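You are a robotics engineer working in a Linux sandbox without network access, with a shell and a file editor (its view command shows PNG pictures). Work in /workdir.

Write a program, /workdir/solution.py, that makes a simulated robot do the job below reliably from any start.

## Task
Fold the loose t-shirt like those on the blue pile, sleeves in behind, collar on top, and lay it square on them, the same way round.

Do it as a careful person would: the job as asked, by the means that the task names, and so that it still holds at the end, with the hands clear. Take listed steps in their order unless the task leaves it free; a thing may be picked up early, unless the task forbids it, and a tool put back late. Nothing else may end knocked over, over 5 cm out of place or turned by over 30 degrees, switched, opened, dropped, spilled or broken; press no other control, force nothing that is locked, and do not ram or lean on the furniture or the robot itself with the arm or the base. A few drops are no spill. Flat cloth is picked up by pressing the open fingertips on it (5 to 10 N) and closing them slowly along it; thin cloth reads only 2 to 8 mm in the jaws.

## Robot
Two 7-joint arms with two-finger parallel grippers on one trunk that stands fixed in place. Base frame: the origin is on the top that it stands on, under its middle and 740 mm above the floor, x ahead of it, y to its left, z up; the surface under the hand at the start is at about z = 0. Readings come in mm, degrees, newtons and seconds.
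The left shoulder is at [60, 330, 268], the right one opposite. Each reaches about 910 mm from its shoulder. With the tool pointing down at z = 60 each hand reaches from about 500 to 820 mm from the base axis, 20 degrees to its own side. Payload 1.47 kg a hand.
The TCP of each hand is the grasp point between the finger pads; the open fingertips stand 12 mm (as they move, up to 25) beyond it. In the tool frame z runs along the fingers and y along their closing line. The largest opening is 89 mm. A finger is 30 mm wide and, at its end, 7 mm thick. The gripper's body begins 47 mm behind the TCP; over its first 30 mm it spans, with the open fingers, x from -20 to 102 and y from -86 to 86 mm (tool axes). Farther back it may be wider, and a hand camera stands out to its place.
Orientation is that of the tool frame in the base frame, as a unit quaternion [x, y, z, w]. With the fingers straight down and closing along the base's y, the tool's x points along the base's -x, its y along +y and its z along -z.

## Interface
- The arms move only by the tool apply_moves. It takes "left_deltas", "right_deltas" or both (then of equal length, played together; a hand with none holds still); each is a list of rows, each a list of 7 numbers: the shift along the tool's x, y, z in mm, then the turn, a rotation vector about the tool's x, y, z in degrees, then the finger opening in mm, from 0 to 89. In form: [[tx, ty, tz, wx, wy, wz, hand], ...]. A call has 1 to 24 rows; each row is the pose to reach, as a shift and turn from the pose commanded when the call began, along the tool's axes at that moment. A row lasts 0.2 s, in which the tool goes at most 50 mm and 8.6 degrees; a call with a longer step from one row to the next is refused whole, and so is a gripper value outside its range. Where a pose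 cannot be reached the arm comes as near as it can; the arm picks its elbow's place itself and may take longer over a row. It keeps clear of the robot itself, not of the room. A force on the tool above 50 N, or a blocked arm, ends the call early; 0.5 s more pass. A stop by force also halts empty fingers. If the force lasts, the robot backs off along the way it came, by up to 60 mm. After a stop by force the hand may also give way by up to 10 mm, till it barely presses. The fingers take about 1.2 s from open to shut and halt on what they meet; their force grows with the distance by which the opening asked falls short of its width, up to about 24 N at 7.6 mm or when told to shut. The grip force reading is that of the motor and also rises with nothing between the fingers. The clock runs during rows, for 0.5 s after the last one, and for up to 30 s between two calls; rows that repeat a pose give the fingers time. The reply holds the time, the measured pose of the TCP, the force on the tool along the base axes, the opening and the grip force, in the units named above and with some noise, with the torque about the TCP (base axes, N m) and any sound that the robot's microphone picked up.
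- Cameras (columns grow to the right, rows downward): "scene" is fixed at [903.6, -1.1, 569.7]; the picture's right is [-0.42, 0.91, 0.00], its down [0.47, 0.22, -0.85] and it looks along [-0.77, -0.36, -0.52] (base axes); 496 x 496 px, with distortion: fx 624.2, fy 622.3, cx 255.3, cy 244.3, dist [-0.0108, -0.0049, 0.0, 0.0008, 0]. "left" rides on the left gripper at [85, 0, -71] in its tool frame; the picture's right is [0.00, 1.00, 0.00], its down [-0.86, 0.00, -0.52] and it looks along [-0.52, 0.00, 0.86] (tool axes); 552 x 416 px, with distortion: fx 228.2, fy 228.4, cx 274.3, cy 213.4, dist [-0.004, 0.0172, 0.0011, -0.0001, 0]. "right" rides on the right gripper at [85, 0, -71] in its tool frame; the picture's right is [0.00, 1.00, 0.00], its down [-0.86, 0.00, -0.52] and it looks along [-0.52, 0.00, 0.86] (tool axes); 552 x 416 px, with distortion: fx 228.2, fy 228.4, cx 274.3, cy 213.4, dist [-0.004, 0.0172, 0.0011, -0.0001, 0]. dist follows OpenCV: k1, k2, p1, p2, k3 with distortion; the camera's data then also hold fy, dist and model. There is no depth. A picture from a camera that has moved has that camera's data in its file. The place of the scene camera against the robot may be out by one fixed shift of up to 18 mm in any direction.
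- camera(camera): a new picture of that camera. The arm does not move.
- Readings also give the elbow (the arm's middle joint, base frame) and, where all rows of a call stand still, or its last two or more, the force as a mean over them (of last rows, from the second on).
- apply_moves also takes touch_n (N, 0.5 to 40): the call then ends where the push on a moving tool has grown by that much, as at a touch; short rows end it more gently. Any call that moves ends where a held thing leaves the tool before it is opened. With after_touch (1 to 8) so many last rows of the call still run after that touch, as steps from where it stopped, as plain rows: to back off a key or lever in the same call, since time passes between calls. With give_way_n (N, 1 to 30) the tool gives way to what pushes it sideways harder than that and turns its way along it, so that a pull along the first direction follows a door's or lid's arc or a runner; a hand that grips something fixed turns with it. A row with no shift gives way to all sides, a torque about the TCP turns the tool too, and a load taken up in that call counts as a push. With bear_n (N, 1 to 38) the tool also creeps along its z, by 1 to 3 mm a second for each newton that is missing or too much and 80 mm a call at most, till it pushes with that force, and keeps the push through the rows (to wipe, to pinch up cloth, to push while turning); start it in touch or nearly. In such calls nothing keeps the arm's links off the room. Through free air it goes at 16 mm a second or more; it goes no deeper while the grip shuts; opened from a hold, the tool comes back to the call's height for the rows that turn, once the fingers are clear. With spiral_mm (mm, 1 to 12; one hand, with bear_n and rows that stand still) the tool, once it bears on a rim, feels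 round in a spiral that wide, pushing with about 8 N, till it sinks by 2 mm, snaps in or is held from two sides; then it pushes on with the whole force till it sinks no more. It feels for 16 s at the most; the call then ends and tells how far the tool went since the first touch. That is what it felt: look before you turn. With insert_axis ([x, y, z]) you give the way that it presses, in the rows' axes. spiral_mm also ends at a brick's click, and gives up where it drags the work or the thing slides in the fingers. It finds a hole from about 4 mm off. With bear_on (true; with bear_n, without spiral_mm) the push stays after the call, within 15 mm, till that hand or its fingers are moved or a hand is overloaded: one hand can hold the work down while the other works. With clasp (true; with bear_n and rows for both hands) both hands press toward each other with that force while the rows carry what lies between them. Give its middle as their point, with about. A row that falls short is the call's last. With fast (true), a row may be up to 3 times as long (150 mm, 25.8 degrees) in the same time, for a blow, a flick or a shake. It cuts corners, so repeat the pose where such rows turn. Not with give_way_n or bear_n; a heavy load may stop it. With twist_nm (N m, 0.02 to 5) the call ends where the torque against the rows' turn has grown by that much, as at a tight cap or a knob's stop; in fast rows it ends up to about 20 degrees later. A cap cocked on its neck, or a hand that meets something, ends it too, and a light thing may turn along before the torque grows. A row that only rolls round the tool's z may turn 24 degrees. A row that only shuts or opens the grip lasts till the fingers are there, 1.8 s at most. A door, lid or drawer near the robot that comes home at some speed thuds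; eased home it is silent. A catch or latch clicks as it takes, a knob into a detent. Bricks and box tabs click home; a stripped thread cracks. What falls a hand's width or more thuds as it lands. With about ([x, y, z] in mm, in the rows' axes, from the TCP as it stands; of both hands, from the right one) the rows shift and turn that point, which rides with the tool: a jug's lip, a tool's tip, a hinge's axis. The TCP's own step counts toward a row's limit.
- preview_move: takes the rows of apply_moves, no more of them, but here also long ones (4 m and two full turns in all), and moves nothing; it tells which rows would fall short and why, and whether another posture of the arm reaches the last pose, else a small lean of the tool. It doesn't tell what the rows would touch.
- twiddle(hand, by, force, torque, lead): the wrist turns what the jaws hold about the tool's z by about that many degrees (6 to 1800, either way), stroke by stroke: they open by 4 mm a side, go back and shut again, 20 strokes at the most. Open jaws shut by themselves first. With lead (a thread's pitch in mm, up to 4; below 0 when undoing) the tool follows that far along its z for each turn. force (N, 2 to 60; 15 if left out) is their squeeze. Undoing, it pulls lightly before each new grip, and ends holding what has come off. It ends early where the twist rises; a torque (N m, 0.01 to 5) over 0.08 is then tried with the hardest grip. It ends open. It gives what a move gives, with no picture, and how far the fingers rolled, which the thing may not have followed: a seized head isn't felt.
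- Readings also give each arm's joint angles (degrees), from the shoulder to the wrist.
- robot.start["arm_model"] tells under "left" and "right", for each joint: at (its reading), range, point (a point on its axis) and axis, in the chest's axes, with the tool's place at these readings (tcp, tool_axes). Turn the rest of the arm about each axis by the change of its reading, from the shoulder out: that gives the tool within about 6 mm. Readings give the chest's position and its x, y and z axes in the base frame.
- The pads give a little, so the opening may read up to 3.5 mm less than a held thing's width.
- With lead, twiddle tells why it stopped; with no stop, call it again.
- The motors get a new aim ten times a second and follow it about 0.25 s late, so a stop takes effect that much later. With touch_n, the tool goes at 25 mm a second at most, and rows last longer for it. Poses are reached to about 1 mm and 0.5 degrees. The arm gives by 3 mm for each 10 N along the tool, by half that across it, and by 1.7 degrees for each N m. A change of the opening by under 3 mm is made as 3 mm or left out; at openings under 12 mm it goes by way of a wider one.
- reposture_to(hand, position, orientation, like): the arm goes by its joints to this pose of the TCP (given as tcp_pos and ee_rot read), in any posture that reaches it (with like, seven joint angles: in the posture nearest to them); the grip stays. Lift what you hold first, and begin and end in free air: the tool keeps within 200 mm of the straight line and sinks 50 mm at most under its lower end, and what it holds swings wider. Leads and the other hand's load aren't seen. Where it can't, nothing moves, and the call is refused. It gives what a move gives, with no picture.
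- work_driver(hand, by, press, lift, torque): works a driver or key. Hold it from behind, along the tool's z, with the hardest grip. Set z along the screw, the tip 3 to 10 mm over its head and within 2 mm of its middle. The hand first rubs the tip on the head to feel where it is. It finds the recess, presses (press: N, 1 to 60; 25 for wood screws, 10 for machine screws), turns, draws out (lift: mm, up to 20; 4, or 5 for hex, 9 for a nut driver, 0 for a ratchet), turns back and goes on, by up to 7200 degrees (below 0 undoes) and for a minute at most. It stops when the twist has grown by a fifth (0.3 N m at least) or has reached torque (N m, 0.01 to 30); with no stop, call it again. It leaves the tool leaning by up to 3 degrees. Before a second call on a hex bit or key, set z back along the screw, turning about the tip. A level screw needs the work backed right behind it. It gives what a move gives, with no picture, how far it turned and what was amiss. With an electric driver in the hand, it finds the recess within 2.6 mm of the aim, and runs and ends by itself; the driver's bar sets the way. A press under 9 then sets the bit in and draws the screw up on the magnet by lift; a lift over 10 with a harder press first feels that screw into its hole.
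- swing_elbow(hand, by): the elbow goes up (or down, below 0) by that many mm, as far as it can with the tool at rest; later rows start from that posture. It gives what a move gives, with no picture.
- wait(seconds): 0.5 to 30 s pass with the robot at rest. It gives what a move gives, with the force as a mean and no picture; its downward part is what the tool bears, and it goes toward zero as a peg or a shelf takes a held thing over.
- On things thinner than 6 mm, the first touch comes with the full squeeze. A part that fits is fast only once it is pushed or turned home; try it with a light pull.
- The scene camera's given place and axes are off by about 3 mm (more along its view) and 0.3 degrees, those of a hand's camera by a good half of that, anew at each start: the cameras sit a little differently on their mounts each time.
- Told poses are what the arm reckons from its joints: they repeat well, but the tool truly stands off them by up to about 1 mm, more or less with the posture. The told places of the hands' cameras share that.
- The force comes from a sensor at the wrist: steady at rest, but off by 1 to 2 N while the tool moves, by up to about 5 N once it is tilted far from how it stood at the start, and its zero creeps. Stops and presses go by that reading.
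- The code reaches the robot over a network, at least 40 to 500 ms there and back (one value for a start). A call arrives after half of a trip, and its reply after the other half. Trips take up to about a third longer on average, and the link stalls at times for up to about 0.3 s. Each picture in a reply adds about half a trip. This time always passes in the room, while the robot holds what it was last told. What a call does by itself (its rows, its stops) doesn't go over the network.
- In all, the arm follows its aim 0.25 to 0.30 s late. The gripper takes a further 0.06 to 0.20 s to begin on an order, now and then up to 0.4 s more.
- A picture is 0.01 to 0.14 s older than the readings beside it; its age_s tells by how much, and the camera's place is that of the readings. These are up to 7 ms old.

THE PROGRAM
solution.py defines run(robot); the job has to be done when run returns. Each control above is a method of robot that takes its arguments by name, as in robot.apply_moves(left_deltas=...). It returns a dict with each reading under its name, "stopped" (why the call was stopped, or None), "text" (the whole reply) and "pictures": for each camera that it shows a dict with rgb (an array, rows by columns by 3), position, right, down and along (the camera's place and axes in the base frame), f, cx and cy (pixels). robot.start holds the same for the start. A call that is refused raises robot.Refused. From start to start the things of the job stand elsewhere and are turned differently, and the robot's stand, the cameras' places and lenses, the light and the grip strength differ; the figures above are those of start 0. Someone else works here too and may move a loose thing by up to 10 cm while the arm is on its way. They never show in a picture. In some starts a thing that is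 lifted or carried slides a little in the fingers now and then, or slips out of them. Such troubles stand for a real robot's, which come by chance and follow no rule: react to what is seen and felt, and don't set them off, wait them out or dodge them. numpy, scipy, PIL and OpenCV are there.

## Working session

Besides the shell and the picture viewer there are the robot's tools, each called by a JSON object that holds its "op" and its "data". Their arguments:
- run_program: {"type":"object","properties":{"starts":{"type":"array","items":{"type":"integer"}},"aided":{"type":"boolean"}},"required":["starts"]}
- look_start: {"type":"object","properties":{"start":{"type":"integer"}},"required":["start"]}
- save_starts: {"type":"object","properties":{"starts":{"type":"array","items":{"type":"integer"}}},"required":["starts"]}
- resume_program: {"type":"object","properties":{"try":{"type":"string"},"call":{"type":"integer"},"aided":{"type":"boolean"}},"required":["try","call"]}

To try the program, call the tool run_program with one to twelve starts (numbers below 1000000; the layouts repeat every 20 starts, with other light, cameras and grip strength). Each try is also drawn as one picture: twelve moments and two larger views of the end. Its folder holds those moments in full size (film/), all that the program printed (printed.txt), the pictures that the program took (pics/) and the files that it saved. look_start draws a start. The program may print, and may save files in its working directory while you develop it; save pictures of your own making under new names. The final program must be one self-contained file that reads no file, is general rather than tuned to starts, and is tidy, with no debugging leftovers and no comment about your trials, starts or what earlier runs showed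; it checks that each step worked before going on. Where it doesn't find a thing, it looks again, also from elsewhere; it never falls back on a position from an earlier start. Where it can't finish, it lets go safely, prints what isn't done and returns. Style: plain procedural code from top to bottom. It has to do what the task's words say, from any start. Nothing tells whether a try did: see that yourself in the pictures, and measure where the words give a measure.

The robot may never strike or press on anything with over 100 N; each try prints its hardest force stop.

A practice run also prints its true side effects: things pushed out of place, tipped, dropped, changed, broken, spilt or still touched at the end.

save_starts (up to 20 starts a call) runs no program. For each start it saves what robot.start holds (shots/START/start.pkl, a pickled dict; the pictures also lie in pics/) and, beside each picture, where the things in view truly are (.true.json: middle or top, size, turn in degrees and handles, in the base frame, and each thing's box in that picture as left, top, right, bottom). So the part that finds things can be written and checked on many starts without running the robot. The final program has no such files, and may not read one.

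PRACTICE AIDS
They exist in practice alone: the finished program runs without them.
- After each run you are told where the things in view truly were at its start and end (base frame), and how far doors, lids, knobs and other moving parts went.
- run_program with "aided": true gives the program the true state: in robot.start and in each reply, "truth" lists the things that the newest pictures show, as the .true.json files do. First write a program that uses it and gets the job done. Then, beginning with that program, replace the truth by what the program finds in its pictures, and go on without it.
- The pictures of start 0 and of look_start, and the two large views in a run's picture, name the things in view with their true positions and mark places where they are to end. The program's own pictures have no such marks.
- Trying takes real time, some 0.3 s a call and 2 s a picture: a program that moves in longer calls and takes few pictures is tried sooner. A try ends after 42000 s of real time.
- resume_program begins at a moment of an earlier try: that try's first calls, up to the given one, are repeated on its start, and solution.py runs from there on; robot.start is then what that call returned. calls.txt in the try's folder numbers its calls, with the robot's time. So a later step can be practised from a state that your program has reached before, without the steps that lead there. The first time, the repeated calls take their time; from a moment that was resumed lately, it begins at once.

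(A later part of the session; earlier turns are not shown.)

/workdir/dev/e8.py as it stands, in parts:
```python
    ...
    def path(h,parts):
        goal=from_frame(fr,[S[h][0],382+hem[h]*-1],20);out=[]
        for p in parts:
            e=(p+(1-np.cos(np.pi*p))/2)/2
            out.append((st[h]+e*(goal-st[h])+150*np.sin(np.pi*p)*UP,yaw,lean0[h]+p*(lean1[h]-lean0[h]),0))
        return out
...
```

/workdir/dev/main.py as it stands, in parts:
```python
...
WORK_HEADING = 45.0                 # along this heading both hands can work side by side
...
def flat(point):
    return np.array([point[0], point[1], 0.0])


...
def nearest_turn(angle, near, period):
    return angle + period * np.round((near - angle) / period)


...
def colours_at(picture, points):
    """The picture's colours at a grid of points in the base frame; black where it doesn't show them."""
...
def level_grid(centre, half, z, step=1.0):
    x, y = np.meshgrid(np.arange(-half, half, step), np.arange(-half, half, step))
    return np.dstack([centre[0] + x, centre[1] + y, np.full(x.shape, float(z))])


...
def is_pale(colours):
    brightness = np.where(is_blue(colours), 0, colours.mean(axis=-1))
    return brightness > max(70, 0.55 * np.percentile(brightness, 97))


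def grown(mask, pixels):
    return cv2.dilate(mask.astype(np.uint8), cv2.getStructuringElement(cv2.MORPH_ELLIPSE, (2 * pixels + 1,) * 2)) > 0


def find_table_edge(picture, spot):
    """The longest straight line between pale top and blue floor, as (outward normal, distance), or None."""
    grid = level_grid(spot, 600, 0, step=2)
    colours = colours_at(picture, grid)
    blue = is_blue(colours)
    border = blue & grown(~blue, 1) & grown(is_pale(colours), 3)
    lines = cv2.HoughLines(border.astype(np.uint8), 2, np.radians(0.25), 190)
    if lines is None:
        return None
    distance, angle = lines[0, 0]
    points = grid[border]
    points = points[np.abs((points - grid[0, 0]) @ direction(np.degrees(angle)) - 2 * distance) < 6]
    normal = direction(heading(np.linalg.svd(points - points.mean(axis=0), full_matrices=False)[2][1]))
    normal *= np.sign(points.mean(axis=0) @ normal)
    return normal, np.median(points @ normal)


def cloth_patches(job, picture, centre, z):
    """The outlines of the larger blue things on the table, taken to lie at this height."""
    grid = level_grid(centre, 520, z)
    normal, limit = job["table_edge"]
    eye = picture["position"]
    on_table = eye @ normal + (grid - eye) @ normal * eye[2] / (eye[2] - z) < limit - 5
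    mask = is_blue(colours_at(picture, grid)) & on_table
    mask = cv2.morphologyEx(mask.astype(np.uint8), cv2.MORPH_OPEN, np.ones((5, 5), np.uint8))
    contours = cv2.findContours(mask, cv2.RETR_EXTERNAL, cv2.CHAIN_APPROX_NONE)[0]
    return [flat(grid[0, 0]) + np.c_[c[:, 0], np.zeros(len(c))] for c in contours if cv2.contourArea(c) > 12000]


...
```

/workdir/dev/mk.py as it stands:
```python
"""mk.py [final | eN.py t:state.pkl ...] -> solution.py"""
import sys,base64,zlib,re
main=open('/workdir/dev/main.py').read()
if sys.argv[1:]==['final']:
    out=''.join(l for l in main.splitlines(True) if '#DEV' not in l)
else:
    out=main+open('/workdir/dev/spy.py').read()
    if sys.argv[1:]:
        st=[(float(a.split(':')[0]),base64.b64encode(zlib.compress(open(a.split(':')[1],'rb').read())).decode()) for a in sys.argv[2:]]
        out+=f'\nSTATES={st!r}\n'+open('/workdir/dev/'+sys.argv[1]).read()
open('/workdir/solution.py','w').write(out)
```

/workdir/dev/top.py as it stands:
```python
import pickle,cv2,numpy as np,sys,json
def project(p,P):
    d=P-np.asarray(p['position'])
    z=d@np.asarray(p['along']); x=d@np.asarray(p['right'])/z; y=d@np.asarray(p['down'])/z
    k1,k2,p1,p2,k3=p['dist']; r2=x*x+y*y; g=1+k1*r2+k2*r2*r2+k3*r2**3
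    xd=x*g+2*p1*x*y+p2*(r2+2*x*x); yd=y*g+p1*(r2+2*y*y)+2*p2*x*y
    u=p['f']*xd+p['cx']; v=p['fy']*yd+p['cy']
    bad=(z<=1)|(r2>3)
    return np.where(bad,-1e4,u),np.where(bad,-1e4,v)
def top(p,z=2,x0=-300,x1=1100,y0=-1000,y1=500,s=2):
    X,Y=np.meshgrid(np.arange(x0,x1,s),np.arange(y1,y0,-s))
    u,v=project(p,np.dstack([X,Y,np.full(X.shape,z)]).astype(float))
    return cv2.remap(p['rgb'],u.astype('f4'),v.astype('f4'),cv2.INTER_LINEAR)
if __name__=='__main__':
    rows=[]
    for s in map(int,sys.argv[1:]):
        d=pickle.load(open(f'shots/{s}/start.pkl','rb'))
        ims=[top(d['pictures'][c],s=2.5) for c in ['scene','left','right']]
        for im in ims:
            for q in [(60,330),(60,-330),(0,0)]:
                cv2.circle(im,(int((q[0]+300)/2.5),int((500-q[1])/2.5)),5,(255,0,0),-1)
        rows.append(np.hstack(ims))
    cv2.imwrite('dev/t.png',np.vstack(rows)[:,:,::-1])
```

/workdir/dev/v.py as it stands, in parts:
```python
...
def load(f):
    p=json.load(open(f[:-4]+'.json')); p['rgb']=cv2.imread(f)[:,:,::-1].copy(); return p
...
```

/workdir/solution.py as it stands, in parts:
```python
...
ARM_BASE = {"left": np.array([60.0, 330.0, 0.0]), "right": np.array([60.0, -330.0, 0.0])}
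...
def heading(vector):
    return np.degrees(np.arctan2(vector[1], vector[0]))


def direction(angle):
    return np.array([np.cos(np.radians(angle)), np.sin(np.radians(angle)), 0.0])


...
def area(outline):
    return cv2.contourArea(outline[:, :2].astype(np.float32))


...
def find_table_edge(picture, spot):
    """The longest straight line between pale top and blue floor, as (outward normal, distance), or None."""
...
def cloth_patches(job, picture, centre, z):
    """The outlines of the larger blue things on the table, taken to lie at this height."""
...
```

{"op": "run_program", "data": {"starts": [21,25,36,42,39,32], "aided": true}}

```text
start 21: the program ran to its end; ended at 217 s after 84 calls; force stops 0; side effects: none; picture: runs/021_start21/film.png
truly, at the start (base frame, mm): blue t-shirt middle [471.0, -428.0, 2.0], its own corners (two of the hem, then the upper outer ends) [[373.0, -696.0, 2.0], [185.0, -421.0, 2.0], [423.0, -155.0, 3.0], [707.0, -571.0, 3.0]], the middle of its top edge [638.0, -313.0, 2.0], 100% lying open; folded blue t-shirt middle [211.0, -67.0, 31.0], turned 113.0 degrees; folded blue t-shirt middle [202.0, -66.0, 10.0], turned 110.0 degrees
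truly, at the end (base frame, mm): blue t-shirt middle [534.0, -465.0, 6.0], its own corners (two of the hem, then the upper outer ends) [[394.0, -617.0, 26.0], [355.0, -553.0, 15.0], [640.0, -432.0, 16.0], [605.0, -365.0, 8.0]], the middle of its top edge [690.0, -343.0, 2.0], 57% lying open
) Fz=-0.8 w=30.0 gf=0.1 q=[-5, 22, -9, 111, 4, 48, -34] eb=-98  
 61 take_posture  t=151.6 r (721,100,170.4) Fz=-1.2 w=88.8 gf=0.1 q=[-4, 14, -9, 106, 2, 61, -30] eb=-119  
 62 take_posture  t=153.3 r (684,141,395.3) Fz=-0.8 w=88.8 gf=0.1 q=[-16, 5, 5, 82, 10, 86, -56] eb=-149  
## o=(675,-182) hd=39.0 fit=0.3 v=-1..436 top=27.0 15:-100/81 65:-111/93 115:-119/99 165:-113/99 215:-103/98 265:-97/95 315:-101/88 365:-101/95 415:-93/79
 65 pinch         t=159.0 r (583,-58,50.4) Fz=-0.5 w=32.0 gf=0.1 q=[-21, -9, 0, 156, 0, 34, -60] eb=-189  
  edge offset 1.0 bare 0
 67 pinch         t=161.2 r (583,-56,8.7) Fz=-0.5 w=32.0 gf=0.1 q=[-21, -1, -1, 156, 0, 24, -61] eb=-171  
 68 pinch         t=162.9 r (584,-56,3.9) Fz=1.4 w=32.0 gf=0.1 q=[-21, 0, -1, 157, 0, 23, -60] eb=-169 stopped in row 3 (right hand): the force on the tool changed by as muc 
 69 pinch         t=170.1 r (599,-58,3.3) Fz=6.3 w=4.3 gf=6.0 q=[-21, 3, -1, 154, -1, 24, -61] eb=-166  
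 70 fold_edge     t=173.0 r (601,-59,10.3) Fz=0.0 w=4.3 gf=6.5 q=[-26, 15, -3, 133, 12, 54, -76] eb=-152  
 71 let_go        t=177.7 r (639,-64,69.5) Fz=-1.0 w=29.7 gf=0.0 q=[-22, -3, -4, 145, 0, 38, -65] eb=-179  
 72 take_posture  t=179.9 r (650,-12,170.6) Fz=-1.1 w=88.8 gf=0.0 q=[-19, -9, -1, 132, 0, 56, -58] eb=-188  
 73 take_posture  t=182.3 r (683,142,395.0) Fz=-0.8 w=88.8 gf=0.0 q=[-14, 5, 3, 81, 10, 87, -56] eb=-147  
## o=(677,-182) hd=39.3 fit=0.5 v=-2..437 top=29.0 15:-97/82 65:-97/94 115:-93/99 165:-96/99 215:-99/96 265:-98/95 315:-101/88 365:-101/95 415:-94/78
SAVED strip call 75 t 182.3
 76 press         t=190.2 r (783,-9,44.0) Fz=-1.1 w=43.6 gf=0.1 q=[-20, 25, -6, 112, 4, 43, 23] eb=-122  
 77 press         t=196.1 r (801,189,47.3) Fz=-0.6 w=43.6 gf=0.0 q=[-6, 44, -4, 78, 3, 57, 40] eb=-42  
 78 press         t=201.9 r (629,209,2.8) Fz=9.3 w=43.9 gf=1.6 q=[4, 29, -1, 114, 0, 37, 54] eb=-50  
 79 press         t=207.7 r (601,-97,39.8) Fz=-0.6 w=43.6 gf=0.1 q=[-14, -7, -16, 155, -3, 32, 24] eb=-194  
 80 press         t=210.0 r (603,-95,47.5) Fz=-0.5 w=43.6 gf=0.1 q=[-13, -8, -16, 155, -4, 33, 25] eb=-197  
 81 take_posture  t=211.8 r (622,-35,170.2) Fz=-0.7 w=88.8 gf=0.0 q=[-10, -15, -10, 138, -4, 57, 33] eb=-213  
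 82 take_posture  t=214.7 r (685,142,394.6) Fz=-0.4 w=88.8 gf=0.0 q=[-11, 6, 0, 81, 10, 86, -56] eb=-146  
## o=(680,-178) hd=38.5 fit=1.1 v=1..438 top=28.0 15:-98/86 65:-104/95 115:-105/102 165:-104/102 215:-103/97 265:-101/94 315:-101/88 365:-101/97 415:-95/79
SAVED make_strip call 84 t 214.7

start 25: the program ran to its end; ended at 152 s after 77 calls; force stops 0; side effects: none; picture: runs/021_start25/film.png
truly, at the start (base frame, mm): blue t-shirt middle [449.0, -402.0, 2.0], its own corners (two of the hem, then the upper outer ends) [[387.0, -680.0, 2.0], [165.0, -432.0, 2.0], [366.0, -137.0, 3.0], [703.0, -513.0, 3.0]], the middle of its top edge [600.0, -266.0, 2.0], 100% lying open; folded blue t-shirt middle [208.0, -56.0, 31.0], turned 141.0 degrees; folded blue t-shirt middle [196.0, -63.0, 10.0], turned 138.0 degrees
truly, at the end (base frame, mm): blue t-shirt middle [521.0, -452.0, 6.0], its own corners (two of the hem, then the upper outer ends) [[394.0, -610.0, 17.0], [356.0, -561.0, 14.0], [627.0, -396.0, 16.0], [578.0, -347.0, 9.0]], the middle of its top edge [663.0, -314.0, 2.0], 57% lying open
2,-119,71.5) Fz=0.2 w=29.6 gf=0.1 q=[-26, -2, -9, 143, 0, 39, -103] eb=-185  
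 54 take_posture  t=98.9 r (667,-53,170.0) Fz=0.0 w=88.8 gf=0.1 q=[-21, -9, -4, 132, -1, 56, -94] eb=-191  
 55 take_posture  t=100.6 r (685,144,395.4) Fz=0.2 w=88.8 gf=0.1 q=[-14, 6, 3, 80, 10, 87, -55] eb=-146  
## o=(686,-183) hd=45.1 fit=0.7 v=-3..441 top=25.0 15:-97/89 65:-109/98 115:-124/100 165:-140/99 215:-160/97 265:-216/93 315:-251/87 365:-204/93 415:-107/82
 58 pinch         t=103.8 r (483,97,48.5) Fz=0.0 w=32.0 gf=0.0 q=[-7, -5, 16, 152, 2, 33, -71] eb=-165  
  edge offset 6.5 bare 0
 60 pinch         t=104.8 r (477,94,8.3) Fz=0.4 w=32.0 gf=0.1 q=[-7, 2, 16, 154, -1, 25, -68] eb=-143  
 61 pinch         t=106.1 r (477,95,2.6) Fz=1.9 w=32.0 gf=0.0 q=[-7, 3, 16, 154, -2, 23, -68] eb=-139 stopped in row 3 (right hand): the force on the tool changed by as muc 
 62 pinch         t=112.9 r (489,103,2.2) Fz=6.8 w=5.6 gf=3.5 q=[-7, 5, 16, 151, -3, 24, -68] eb=-133  
 63 fold_edge     t=116.0 r (683,112,15.2) Fz=0.2 w=3.6 gf=28.3 q=[-23, 42, 4, 91, 23, 74, -55] eb=-100  
 64 let_go        t=119.5 r (720,98,74.8) Fz=0.2 w=29.6 gf=0.0 q=[-7, 20, -6, 113, 3, 47, -37] eb=-102  
 65 take_posture  t=121.5 r (711,108,169.6) Fz=0.2 w=88.4 gf=0.1 q=[-5, 13, -6, 106, 1, 61, -34] eb=-120  
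 66 take_posture  t=122.8 r (685,142,395.6) Fz=0.3 w=88.4 gf=0.1 q=[-8, 5, -3, 81, 10, 86, -56] eb=-146  
## o=(686,-183) hd=44.9 fit=0.4 v=-3..441 top=31.0 15:-94/89 65:-103/98 115:-101/101 165:-99/99 215:-94/97 265:-93/93 315:-96/88 365:-95/93 415:-93/82
SAVED strip call 68 t 122.8
 69 press         t=128.8 r (772,-2,41.6) Fz=0.0 w=43.6 gf=0.0 q=[-11, 25, -14, 113, 8, 43, 15] eb=-107  
 70 press         t=134.2 r (742,184,48.5) Fz=0.1 w=43.6 gf=0.1 q=[2, 35, -10, 95, 7, 50, 34] eb=-44  
 71 press         t=139.6 r (603,201,3.2) Fz=10.4 w=44.5 gf=1.1 q=[12, 26, -7, 119, 5, 35, 47] eb=-48  
 72 press         t=145.7 r (592,-105,36.7) Fz=0.3 w=43.6 gf=0.0 q=[-7, -8, -24, 157, -6, 31, 20] eb=-204  
 73 press         t=147.3 r (594,-103,47.8) Fz=0.3 w=43.6 gf=0.1 q=[-6, -10, -24, 156, -7, 33, 21] eb=-210  
 74 take_posture  t=149.4 r (617,-42,169.0) Fz=0.2 w=88.8 gf=0.0 q=[-3, -17, -17, 140, -6, 57, 29] eb=-229  
 75 take_posture  t=151.8 r (685,142,394.4) Fz=0.0 w=88.8 gf=0.0 q=[-9, 6, -2, 81, 10, 86, -56] eb=-145  
## o=(687,-179) hd=44.2 fit=2.7 v=2..439 top=22.0 15:-95/89 65:-103/100 115:-108/104 165:-104/104 215:-102/100 265:-101/94 315:-101/90 365:-101/95 415:-93/80
SAVED make_strip call 77 t 151.8

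start 36: the program ran to its end; ended at 153 s after 65 calls; force stops 0; side effects: none; picture: runs/021_start36/film.png
truly, at the start (base frame, mm): blue t-shirt middle [474.0, -410.0, 2.0], its own corners (two of the hem, then the upper outer ends) [[516.0, -692.0, 2.0], [220.0, -540.0, 2.0], [302.0, -192.0, 3.0], [751.0, -424.0, 3.0]], the middle of its top edge [567.0, -230.0, 2.0], 100% lying open; folded blue t-shirt middle [221.0, -50.0, 31.0], turned 147.0 degrees; folded blue t-shirt middle [212.0, -60.0, 10.0], turned 144.0 degrees
truly, at the end (base frame, mm): blue t-shirt middle [486.0, -417.0, 6.0], its own corners (two of the hem, then the upper outer ends) [[426.0, -625.0, 15.0], [365.0, -576.0, 17.0], [559.0, -321.0, 29.0], [512.0, -303.0, 10.0]], the middle of its top edge [577.0, -239.0, 2.0], 58% lying open
125,73.0) Fz=0.3 w=30.1 gf=0.0 q=[-23, -3, -12, 144, -1, 39, -121] eb=-187  
 42 take_posture  t=93.2 r (662,-59,169.8) Fz=0.3 w=88.3 gf=0.0 q=[-19, -9, -7, 133, -2, 57, -112] eb=-195  
 43 take_posture  t=95.5 r (677,139,394.6) Fz=0.2 w=88.3 gf=0.1 q=[-12, 4, 1, 84, 10, 86, -56] eb=-151  
## o=(702,-176) hd=63.0 fit=0.7 v=-3..445 top=28.0 15:-95/98 65:-111/104 115:-136/105 165:-149/103 215:-157/103 265:-214/100 315:-249/98 365:-209/96 415:-118/89
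 46 pinch         t=99.9 r (422,28,48.9) Fz=0.6 w=32.0 gf=0.1 q=[2, -25, 12, 169, 8, 35, -93] eb=-238  
  edge offset 3.0 bare 0
 48 pinch         t=101.6 r (421,27,9.9) Fz=0.3 w=32.0 gf=0.0 q=[1, -14, 13, 171, 8, 24, -92] eb=-200  
 49 pinch         t=103.3 r (421,28,2.8) Fz=2.5 w=32.0 gf=0.0 q=[1, -12, 13, 171, 7, 22, -92] eb=-192 stopped in row 4 (right hand): the force on the tool changed by as muc 
 50 pinch         t=110.3 r (429,38,2.3) Fz=7.1 w=5.8 gf=3.9 q=[0, -10, 13, 169, 6, 21, -91] eb=-182  
 51 fold_edge     t=113.4 r (605,105,16.8) Fz=0.8 w=4.8 gf=2.7 q=[-12, 35, -2, 103, 21, 74, -67] eb=-78  
 52 let_go        t=117.3 r (645,103,76.8) Fz=0.3 w=30.1 gf=0.0 q=[1, 11, -8, 126, 2, 44, -50] eb=-119  
 53 take_posture  t=119.4 r (653,111,170.0) Fz=0.3 w=89.0 gf=0.0 q=[2, 4, -8, 117, 1, 58, -48] eb=-141  
 54 take_posture  t=121.2 r (677,138,395.4) Fz=0.4 w=89.0 gf=0.1 q=[-2, 4, -9, 83, 11, 86, -56] eb=-148  
## o=(702,-176) hd=63.3 fit=0.5 v=-3..445 top=34.0 15:-94/97 65:-100/104 115:-97/105 165:-95/103 215:-94/104 265:-94/100 315:-94/98 365:-94/96 415:-91/89
SAVED strip call 56 t 121.2
 57 press         t=128.2 r (734,28,3.0) Fz=10.8 w=44.8 gf=1.5 q=[-5, 26, -14, 120, 11, 35, -1] eb=-90  
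 58 press         t=133.8 r (594,142,44.4) Fz=0.0 w=44.2 gf=0.1 q=[12, 13, -11, 130, 5, 38, 25] eb=-98  
 59 press         t=139.5 r (514,133,46.0) Fz=0.8 w=44.2 gf=0.2 q=[17, 3, -8, 142, 1, 34, 34] eb=-133  
 60 press         t=145.2 r (597,-126,2.9) Fz=12.3 w=44.8 gf=2.2 q=[3, -1, -37, 158, -1, 22, -6] eb=-185  
 61 press         t=146.5 r (592,-128,42.7) Fz=0.5 w=44.2 gf=0.1 q=[0, -12, -36, 158, -13, 32, 3] eb=-226  
 62 take_posture  t=149.0 r (613,-60,168.5) Fz=0.6 w=89.0 gf=0.0 q=[3, -20, -25, 141, -10, 58, 12] eb=-249  
 63 take_posture  t=151.4 r (677,137,393.5) Fz=0.0 w=89.0 gf=0.0 q=[-5, 4, -6, 84, 10, 86, -56] eb=-151  
## o=(705,-173) hd=61.9 fit=1.4 v=-1..444 top=32.0 15:-94/100 65:-103/105 115:-102/107 165:-100/105 215:-98/104 265:-95/101 315:-95/99 365:-94/99 415:-90/87
SAVED make_strip call 65 t 151.4

start 42: the program crashed; ended at 15 s after 9 calls; force stops 0; side effects: none; picture: runs/021_start42/film.png
truly, at the start (base frame, mm): blue t-shirt middle [500.0, -374.0, 2.0], its own corners (two of the hem, then the upper outer ends) [[481.0, -659.0, 2.0], [224.0, -447.0, 2.0], [379.0, -125.0, 3.0], [768.0, -447.0, 3.0]], the middle of its top edge [630.0, -218.0, 2.0], 100% lying open; folded blue t-shirt middle [199.0, -75.0, 31.0], turned 157.0 degrees; folded blue t-shirt middle [188.0, -82.0, 10.0], turned 154.0 degrees
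truly, at the end (base frame, mm): blue t-shirt middle [500.0, -374.0, 2.0], its own corners (two of the hem, then the upper outer ends) [[481.0, -659.0, 2.0], [224.0, -447.0, 2.0], [379.0, -125.0, 3.0], [768.0, -447.0, 3.0]], the middle of its top edge [630.0, -218.0, 2.0], 100% lying open
  1 take_posture  t=2.5 l (63,488,320.0) Fz=-0.3 w=88.7 gf=0.1 q=[6, -29, -1, 125, 0, 84, -39] eb=218  
  2 take_posture  t=7.2 r (620,150,394.8) Fz=-0.1 w=88.7 gf=0.2 q=[-22, -4, 16, 93, 10, 84, -52] eb=-166  
  4 take_posture  t=9.4 r (487,272,394.3) Fz=0.1 w=88.7 gf=0.1 q=[-11, -2, 28, 91, 7, 80, -28] eb=-151  
  6 take_posture  t=12.1 r (681,19,395.3) Fz=0.0 w=88.7 gf=0.1 q=[-44, -7, 18, 94, 13, 88, -71] eb=-174  
  8 take_posture  t=15.2 r (350,323,394.9) Fz=0.1 w=88.7 gf=0.0 q=[12, -1, 24, 90, 2, 79, -9] eb=-143  
Traceback (most recent call last):
  File "solution.py", line 873, in run
    get_ready(robot,job);save(job,'get_ready')
    ~~~~~~~~~^^^^^^^^^^^
  File "solution.py", line 792, in get_ready
    find_shirt(robot, job)
    ~~~~~~~~~~^^^^^^^^^^^^
  File "solution.py", line 322, in find_shirt
    raise Trouble("no open t-shirt was found")
<run_path>.Trouble: no open t-shirt was found

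start 39: the program ran to its end; ended at 147 s after 77 calls; force stops 0; side effects: none; picture: runs/021_start39/film.png
truly, at the start (base frame, mm): blue t-shirt middle [449.0, -438.0, 2.0], its own corners (two of the hem, then the upper outer ends) [[360.0, -710.0, 2.0], [163.0, -441.0, 2.0], [391.0, -167.0, 3.0], [690.0, -574.0, 3.0]], the middle of its top edge [612.0, -318.0, 2.0], 100% lying open; folded blue t-shirt middle [181.0, -130.0, 31.0], turned 130.0 degrees; folded blue t-shirt middle [164.0, -127.0, 10.0], turned 128.0 degrees
truly, at the end (base frame, mm): blue t-shirt middle [514.0, -489.0, 7.0], its own corners (two of the hem, then the upper outer ends) [[375.0, -635.0, 24.0], [334.0, -577.0, 16.0], [612.0, -450.0, 30.0], [603.0, -422.0, 22.0]], the middle of its top edge [671.0, -366.0, 2.0], 57% lying open
1.6) Fz=-0.2 w=30.0 gf=0.0 q=[-41, -2, 3, 144, 0, 38, -103] eb=-186  
 54 take_posture  t=93.4 r (670,-80,169.2) Fz=-0.3 w=88.4 gf=0.0 q=[-36, -9, 7, 133, 1, 56, -94] eb=-184  
 55 take_posture  t=95.1 r (689,115,395.0) Fz=-0.4 w=88.4 gf=0.1 q=[-27, 3, 14, 84, 9, 87, -58] eb=-158  
## o=(683,-209) hd=39.7 fit=0.6 v=-1..438 top=29.0 15:-98/84 65:-111/93 115:-125/96 165:-139/95 215:-160/93 265:-216/89 315:-251/82 365:-199/89 415:-99/78
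 58 pinch         t=98.1 r (506,88,50.0) Fz=-0.2 w=32.3 gf=0.0 q=[-16, -4, 22, 150, 3, 34, -71] eb=-161  
  edge offset 3.5 bare 0
 60 pinch         t=99.3 r (504,84,9.1) Fz=-0.1 w=32.3 gf=0.0 q=[-16, 3, 21, 152, -2, 25, -68] eb=-144  
 61 pinch         t=100.7 r (505,86,1.7) Fz=1.1 w=32.3 gf=0.2 q=[-16, 5, 21, 152, -5, 23, -66] eb=-139 stopped in row 4 (right hand): the force on the tool changed by as muc 
 62 pinch         t=107.5 r (517,92,1.6) Fz=7.2 w=4.8 gf=6.0 q=[-17, 7, 20, 149, -4, 25, -67] eb=-136  
 63 fold_edge     t=110.4 r (707,82,17.8) Fz=0.2 w=4.4 gf=5.3 q=[-31, 42, 8, 91, 21, 73, -52] eb=-127  
 64 let_go        t=114.0 r (742,64,77.3) Fz=-0.4 w=29.6 gf=0.1 q=[-15, 20, -1, 112, 0, 48, -35] eb=-117  
 65 take_posture  t=115.9 r (729,78,168.5) Fz=-0.2 w=88.8 gf=0.0 q=[-14, 13, -1, 107, 0, 60, -32] eb=-131  
 66 take_posture  t=117.2 r (690,115,395.3) Fz=-0.2 w=88.8 gf=0.0 q=[-16, 3, 2, 84, 10, 86, -59] eb=-155  
## o=(683,-210) hd=39.6 fit=0.4 v=-1..438 top=41.0 15:-98/84 65:-107/93 115:-106/97 165:-104/95 215:-100/93 265:-98/90 315:-96/83 365:-95/89 415:-88/76
SAVED strip call 68 t 117.2
 69 press         t=123.4 r (782,-36,43.6) Fz=-0.6 w=43.7 gf=0.1 q=[-18, 24, -10, 114, 6, 43, 18] eb=-125  
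 70 press         t=128.8 r (797,161,47.4) Fz=-0.2 w=43.7 gf=0.0 q=[-7, 41, -5, 85, 4, 54, 37] eb=-52  
 71 press         t=134.2 r (639,179,2.1) Fz=8.9 w=44.1 gf=1.3 q=[4, 27, -4, 118, 3, 35, 49] eb=-59  
 72 press         t=140.3 r (592,-124,38.9) Fz=-0.5 w=43.7 gf=0.1 q=[-14, -9, -20, 158, -6, 32, 22] eb=-206  
 73 press         t=142.0 r (593,-121,47.5) Fz=-0.5 w=43.7 gf=0.1 q=[-14, -11, -20, 158, -7, 33, 23] eb=-211  
 74 take_posture  t=144.1 r (617,-63,169.9) Fz=-0.3 w=88.8 gf=0.1 q=[-10, -18, -13, 141, -5, 57, 30] eb=-226  
 75 take_posture  t=146.7 r (691,113,394.3) Fz=0.0 w=88.8 gf=0.0 q=[-13, 3, -1, 84, 10, 87, -59] eb=-155  
## o=(685,-207) hd=39.0 fit=1.9 v=-1..437 top=36.0 15:-101/86 65:-109/95 115:-113/99 165:-105/98 215:-103/95 265:-100/91 315:-101/85 365:-98/91 415:-89/78
SAVED make_strip call 77 t 146.7

start 32: the program ran to its end; ended at 151 s after 73 calls; force stops 0; side effects: none; picture: runs/021_start32/film.png
truly, at the start (base frame, mm): blue t-shirt middle [469.0, -439.0, 2.0], its own corners (two of the hem, then the upper outer ends) [[390.0, -713.0, 2.0], [184.0, -452.0, 2.0], [402.0, -170.0, 3.0], [715.0, -566.0, 3.0]], the middle of its top edge [628.0, -313.0, 2.0], 100% lying open; folded blue t-shirt middle [244.0, -24.0, 31.0], turned 142.0 degrees; folded blue t-shirt middle [233.0, -33.0, 10.0], turned 140.0 degrees
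truly, at the end (base frame, mm): blue t-shirt middle [519.0, -480.0, 6.0], its own corners (two of the hem, then the upper outer ends) [[381.0, -639.0, 17.0], [344.0, -568.0, 14.0], [634.0, -438.0, 18.0], [568.0, -380.0, 9.0]], the middle of its top edge [673.0, -355.0, 2.0], 57% lying open
Fz=0.1 w=29.9 gf=0.2 q=[-40, -2, 2, 143, 0, 39, -103] eb=-185  
 50 take_posture  t=99.2 r (672,-77,170.1) Fz=0.2 w=88.9 gf=0.1 q=[-35, -9, 6, 132, 2, 57, -95] eb=-184  
 51 take_posture  t=101.8 r (688,118,395.2) Fz=-0.3 w=88.9 gf=0.0 q=[-26, 3, 14, 84, 10, 86, -58] eb=-157  
## o=(686,-207) hd=41.2 fit=0.9 v=-4..445 top=29.0 15:-95/92 65:-109/101 115:-123/103 165:-137/101 215:-152/102 265:-215/98 315:-249/95 365:-214/94 415:-118/89
 54 pinch         t=105.2 r (500,88,48.7) Fz=-0.6 w=32.0 gf=0.1 q=[-15, -5, 22, 151, 3, 34, -70] eb=-162  
  edge offset 3.0 bare 0
 56 pinch         t=106.8 r (497,89,9.6) Fz=0.3 w=31.7 gf=0.0 q=[-15, 3, 22, 152, -2, 26, -68] eb=-142  
 57 pinch         t=108.2 r (498,89,2.4) Fz=1.3 w=32.0 gf=0.5 q=[-15, 4, 21, 152, -4, 24, -66] eb=-139 stopped in row 4 (right hand): the force on the tool changed by as muc 
 58 pinch         t=110.9 r (511,97,2.0) Fz=6.7 w=4.0 gf=20.9 q=[-15, 7, 20, 149, -6, 24, -64] eb=-134  
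 59 fold_edge     t=114.0 r (702,93,14.6) Fz=0.3 w=4.0 gf=20.9 q=[-30, 43, 9, 90, 20, 73, -53] eb=-122  
 60 let_go        t=117.7 r (739,76,74.8) Fz=-0.4 w=29.9 gf=0.0 q=[-14, 21, -1, 112, 0, 47, -35] eb=-113  
 61 take_posture  t=119.0 r (726,87,170.2) Fz=0.0 w=86.8 gf=0.1 q=[-13, 13, 0, 106, 0, 61, -33] eb=-129  
 62 take_posture  t=121.2 r (690,118,394.2) Fz=0.1 w=88.6 gf=0.2 q=[-16, 4, 2, 83, 10, 86, -59] eb=-154  
## o=(686,-207) hd=41.2 fit=0.3 v=-3..446 top=39.0 15:-93/91 65:-103/101 115:-100/103 165:-98/101 215:-96/102 265:-94/98 315:-93/95 365:-93/94 415:-87/89
SAVED strip call 64 t 121.2
 65 press         t=127.6 r (788,-31,46.2) Fz=-0.1 w=43.6 gf=0.1 q=[-21, 25, -7, 112, 4, 44, 19] eb=-127  
 66 press         t=133.1 r (790,173,47.0) Fz=-0.3 w=43.9 gf=0.1 q=[-6, 41, -4, 85, 3, 54, 37] eb=-50  
 67 press         t=138.6 r (635,185,2.2) Fz=10.1 w=44.6 gf=1.7 q=[2, 27, -1, 117, 0, 35, 50] eb=-60  
 68 press         t=144.3 r (599,-123,37.8) Fz=0.0 w=43.6 gf=0.1 q=[-17, -8, -17, 157, -4, 31, 18] eb=-199  
 69 press         t=146.0 r (599,-120,46.1) Fz=-0.4 w=43.6 gf=0.0 q=[-17, -9, -17, 156, -6, 33, 20] eb=-203  
 70 take_posture  t=147.5 r (623,-61,171.7) Fz=0.2 w=88.9 gf=0.1 q=[-13, -17, -11, 140, -4, 58, 28] eb=-219  
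 71 take_posture  t=150.1 r (691,118,394.6) Fz=-0.3 w=88.9 gf=0.1 q=[-13, 4, -1, 83, 10, 87, -59] eb=-153  
## o=(683,-203) hd=39.2 fit=2.1 v=2..443 top=29.0 15:-95/93 65:-106/101 115:-108/106 165:-106/105 215:-97/104 265:-95/100 315:-96/97 365:-95/95 415:-88/89
SAVED make_strip call 73 t 150.1
```

```bash
cd /workdir; ls runs/021_start42/pics | grep png | tr '\n' ' '; python3 dev/w.py 021_42:R1 R2 R3 R4 cols=4; cat > dev/t5.py <<'E'
import sys,glob;sys.path.insert(0,'/workdir');sys.path.insert(0,'/workdir/dev')
from v import load
from solution import *
for run in sys.argv[1:]:
  fs=sorted(glob.glob(f'/workdir/runs/{run}/pics/*_right.png'))[1:5]
  for f,b in zip(fs,(-10,15,-30,35)):
    p=load(f);spot=ARM_BASE['right']+420*direction(b);e=find_table_edge(p,spot)
    print(f[-25:],e and (round(heading(e[0]),1),round(e[1],1)),e and [round(area(o)) for o in cloth_patches({'table_edge':e},p,spot,3)])
E
python3 dev/t5.py 021_start42 020_start42
```

```text
000_left.png 000_right.png 000_scene.png 004_right.png 006_right.png 008_right.png 011_right.png tart42/pics/004_right.png None None
tart42/pics/006_right.png None None
tart42/pics/008_right.png None None
tart42/pics/011_right.png None None
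tart42/pics/004_right.png None None
tart42/pics/006_right.png (np.float64(45.0), np.float64(334.4)) [34441, 140303]
tart42/pics/008_right.png (np.float64(45.0), np.float64(333.8)) [27706, 154504]
tart42/pics/011_right.png None None
```

View /workdir/dev/v.png

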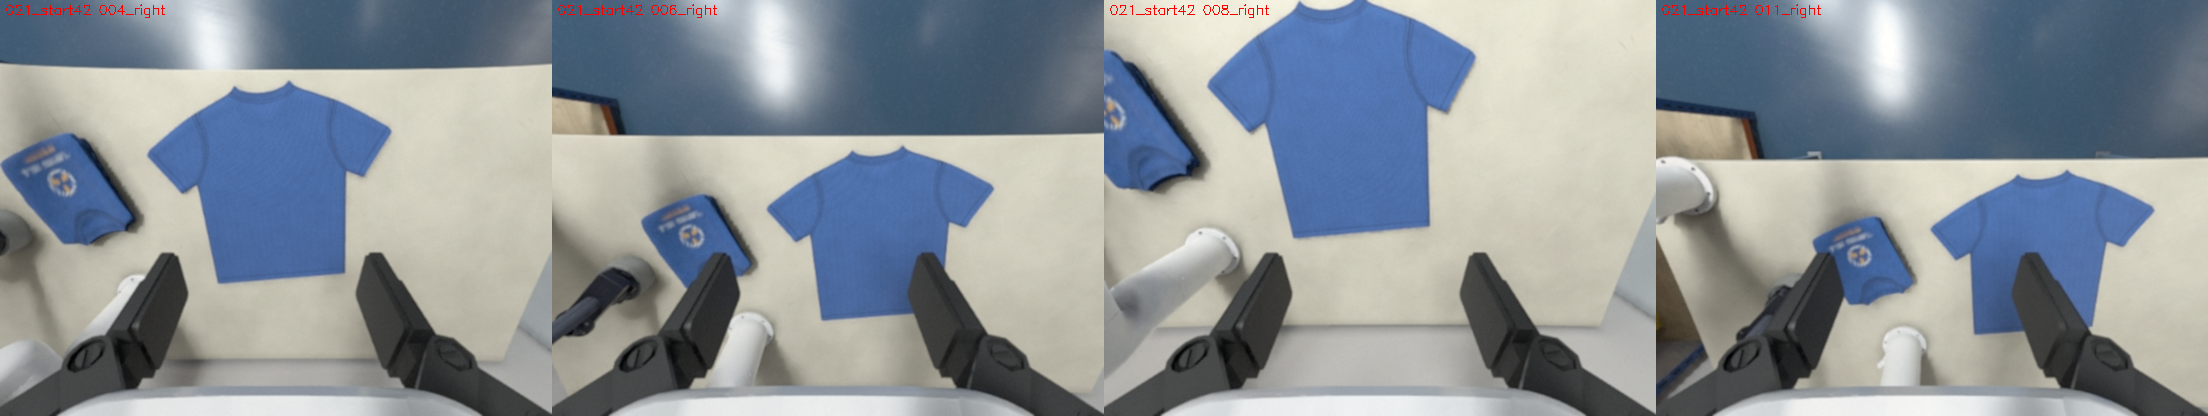

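```bash
cd /workdir/dev; python3 - <<'E'
s=open('main.py').read()
a=s.index('def find_table_edge(');b=s.index('def cloth_patches(')
s=s[:a]+'''def find_table_edge(picture, spot):
    """The long straight line ahead at which the pale top ends, as (outward normal, distance), or None."""
    grid = level_grid(spot, 600, 0, step=2)
    before, beyond = (colours_at(picture, grid + step * direction(WORK_HEADING)) for step in (-3, 3))
    border = is_pale(before) & ~is_pale(beyond) & ~grown(beyond.sum(axis=-1) == 0, 4)
    lines = cv2.HoughLines(border.astype(np.uint8), 2, np.radians(0.25), 450)
    if lines is None:
        return None
    distance, angle = lines[0, 0]
    points = grid[border]
    points = points[np.abs((points - grid[0, 0]) @ direction(np.degrees(angle)) - 2 * distance) < 8]
    normal = direction(nearest_turn(heading(np.linalg.svd(points - points.mean(axis=0), full_matrices=False)[2][1]), WORK_HEADING, 180))
    limit = np.median(points @ normal)
    return (normal, limit) if limit > spot @ normal else None


'''+s[b:]
open('main.py','w').write(s)
E
python3 mk.py; cat > t6.py <<'E'
import sys,glob;sys.path.insert(0,'/workdir');sys.path.insert(0,'/workdir/dev')
from v import load
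from solution import *
for d in sorted(glob.glob('/workdir/runs/0[12]*')):
  out=[]
  for f in sorted(glob.glob(d+'/pics/*_right.png'))[1:]:
    p=load(f)
    if p['position'][2]<430: continue
    spot=flat(p['position'])-(100+60)*direction(45)
    e=find_table_edge(p,spot)
    out.append(f"{spot@BB:.0f}>"+(f"{heading(e[0]):.1f},{e[1]:.0f}" if e else 'None'))
    if len(out)>4: break
  if out: print(d[-11:],*out)
E
python3 t6.py
```

```text
010_start13 103>45.1,331
015_start19 55>45.0,334 176>44.9,334 9>45.0,333 5>44.9,334 6>45.0,333
/015_start4 55>45.1,330 79>45.2,330 80>45.2,330 82>45.2,330 78>45.2,330
/016_start4 127>45.1,331
018_start22 56>45.0,334 95>45.0,334 96>45.0,334 95>45.0,334 91>45.0,334
018_start24 52>45.0,327 76>45.0,328 75>45.0,328 78>45.0,328 71>45.0,328
018_start27 53>45.2,327 67>45.2,327 66>45.2,327 69>45.2,327 61>45.2,328
018_start38 55>44.8,332 176>44.8,333 70>44.8,332 60>44.8,332 60>44.8,331
019_start21 53>45.1,329 30>45.2,329 33>45.2,329 22>45.2,328 18>45.2,328
019_start25 53>45.3,330 176>45.3,332 36>45.3,329 33>45.4,329 37>45.3,329
019_start32 51>45.1,329 18>45.0,330 17>45.0,329 24>45.0,329 23>45.1,329
019_start36 51>44.9,331 42>44.9,331 45>44.9,331 34>44.8,332 33>44.9,331
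019_start39 54>44.9,331 10>44.9,331 10>44.9,331 1>44.9,332 6>44.9,332
019_start42 51>45.0,330 176>45.0,331 96>45.0,330 84>45.0,329 88>45.0,330
020_start21 54>45.2,329
020_start25 53>45.3,330 177>45.2,332 38>45.3,329
020_start36 51>44.9,331
020_start42 52>45.0,330 175>44.9,331 98>45.0,330 86>45.0,329 83>44.9,330
021_start21 53>45.2,329 31>45.2,328 31>45.2,329 28>45.2,328 48>45.2,328
021_start25 53>45.3,330 176>45.2,332 38>45.3,329 34>45.3,329 34>45.3,329
021_start32 52>45.0,329 17>45.0,329 18>45.0,330 16>45.0,329 25>45.0,329
021_start36 52>44.9,331 41>44.9,331 41>44.9,331 41>44.9,331 40>44.9,331
021_start39 55>44.9,331 177>44.9,332 13>44.9,330 10>44.9,331 11>44.8,331
021_start42 52>45.0,330 174>44.9,331 -79>None 224>44.9,334
```

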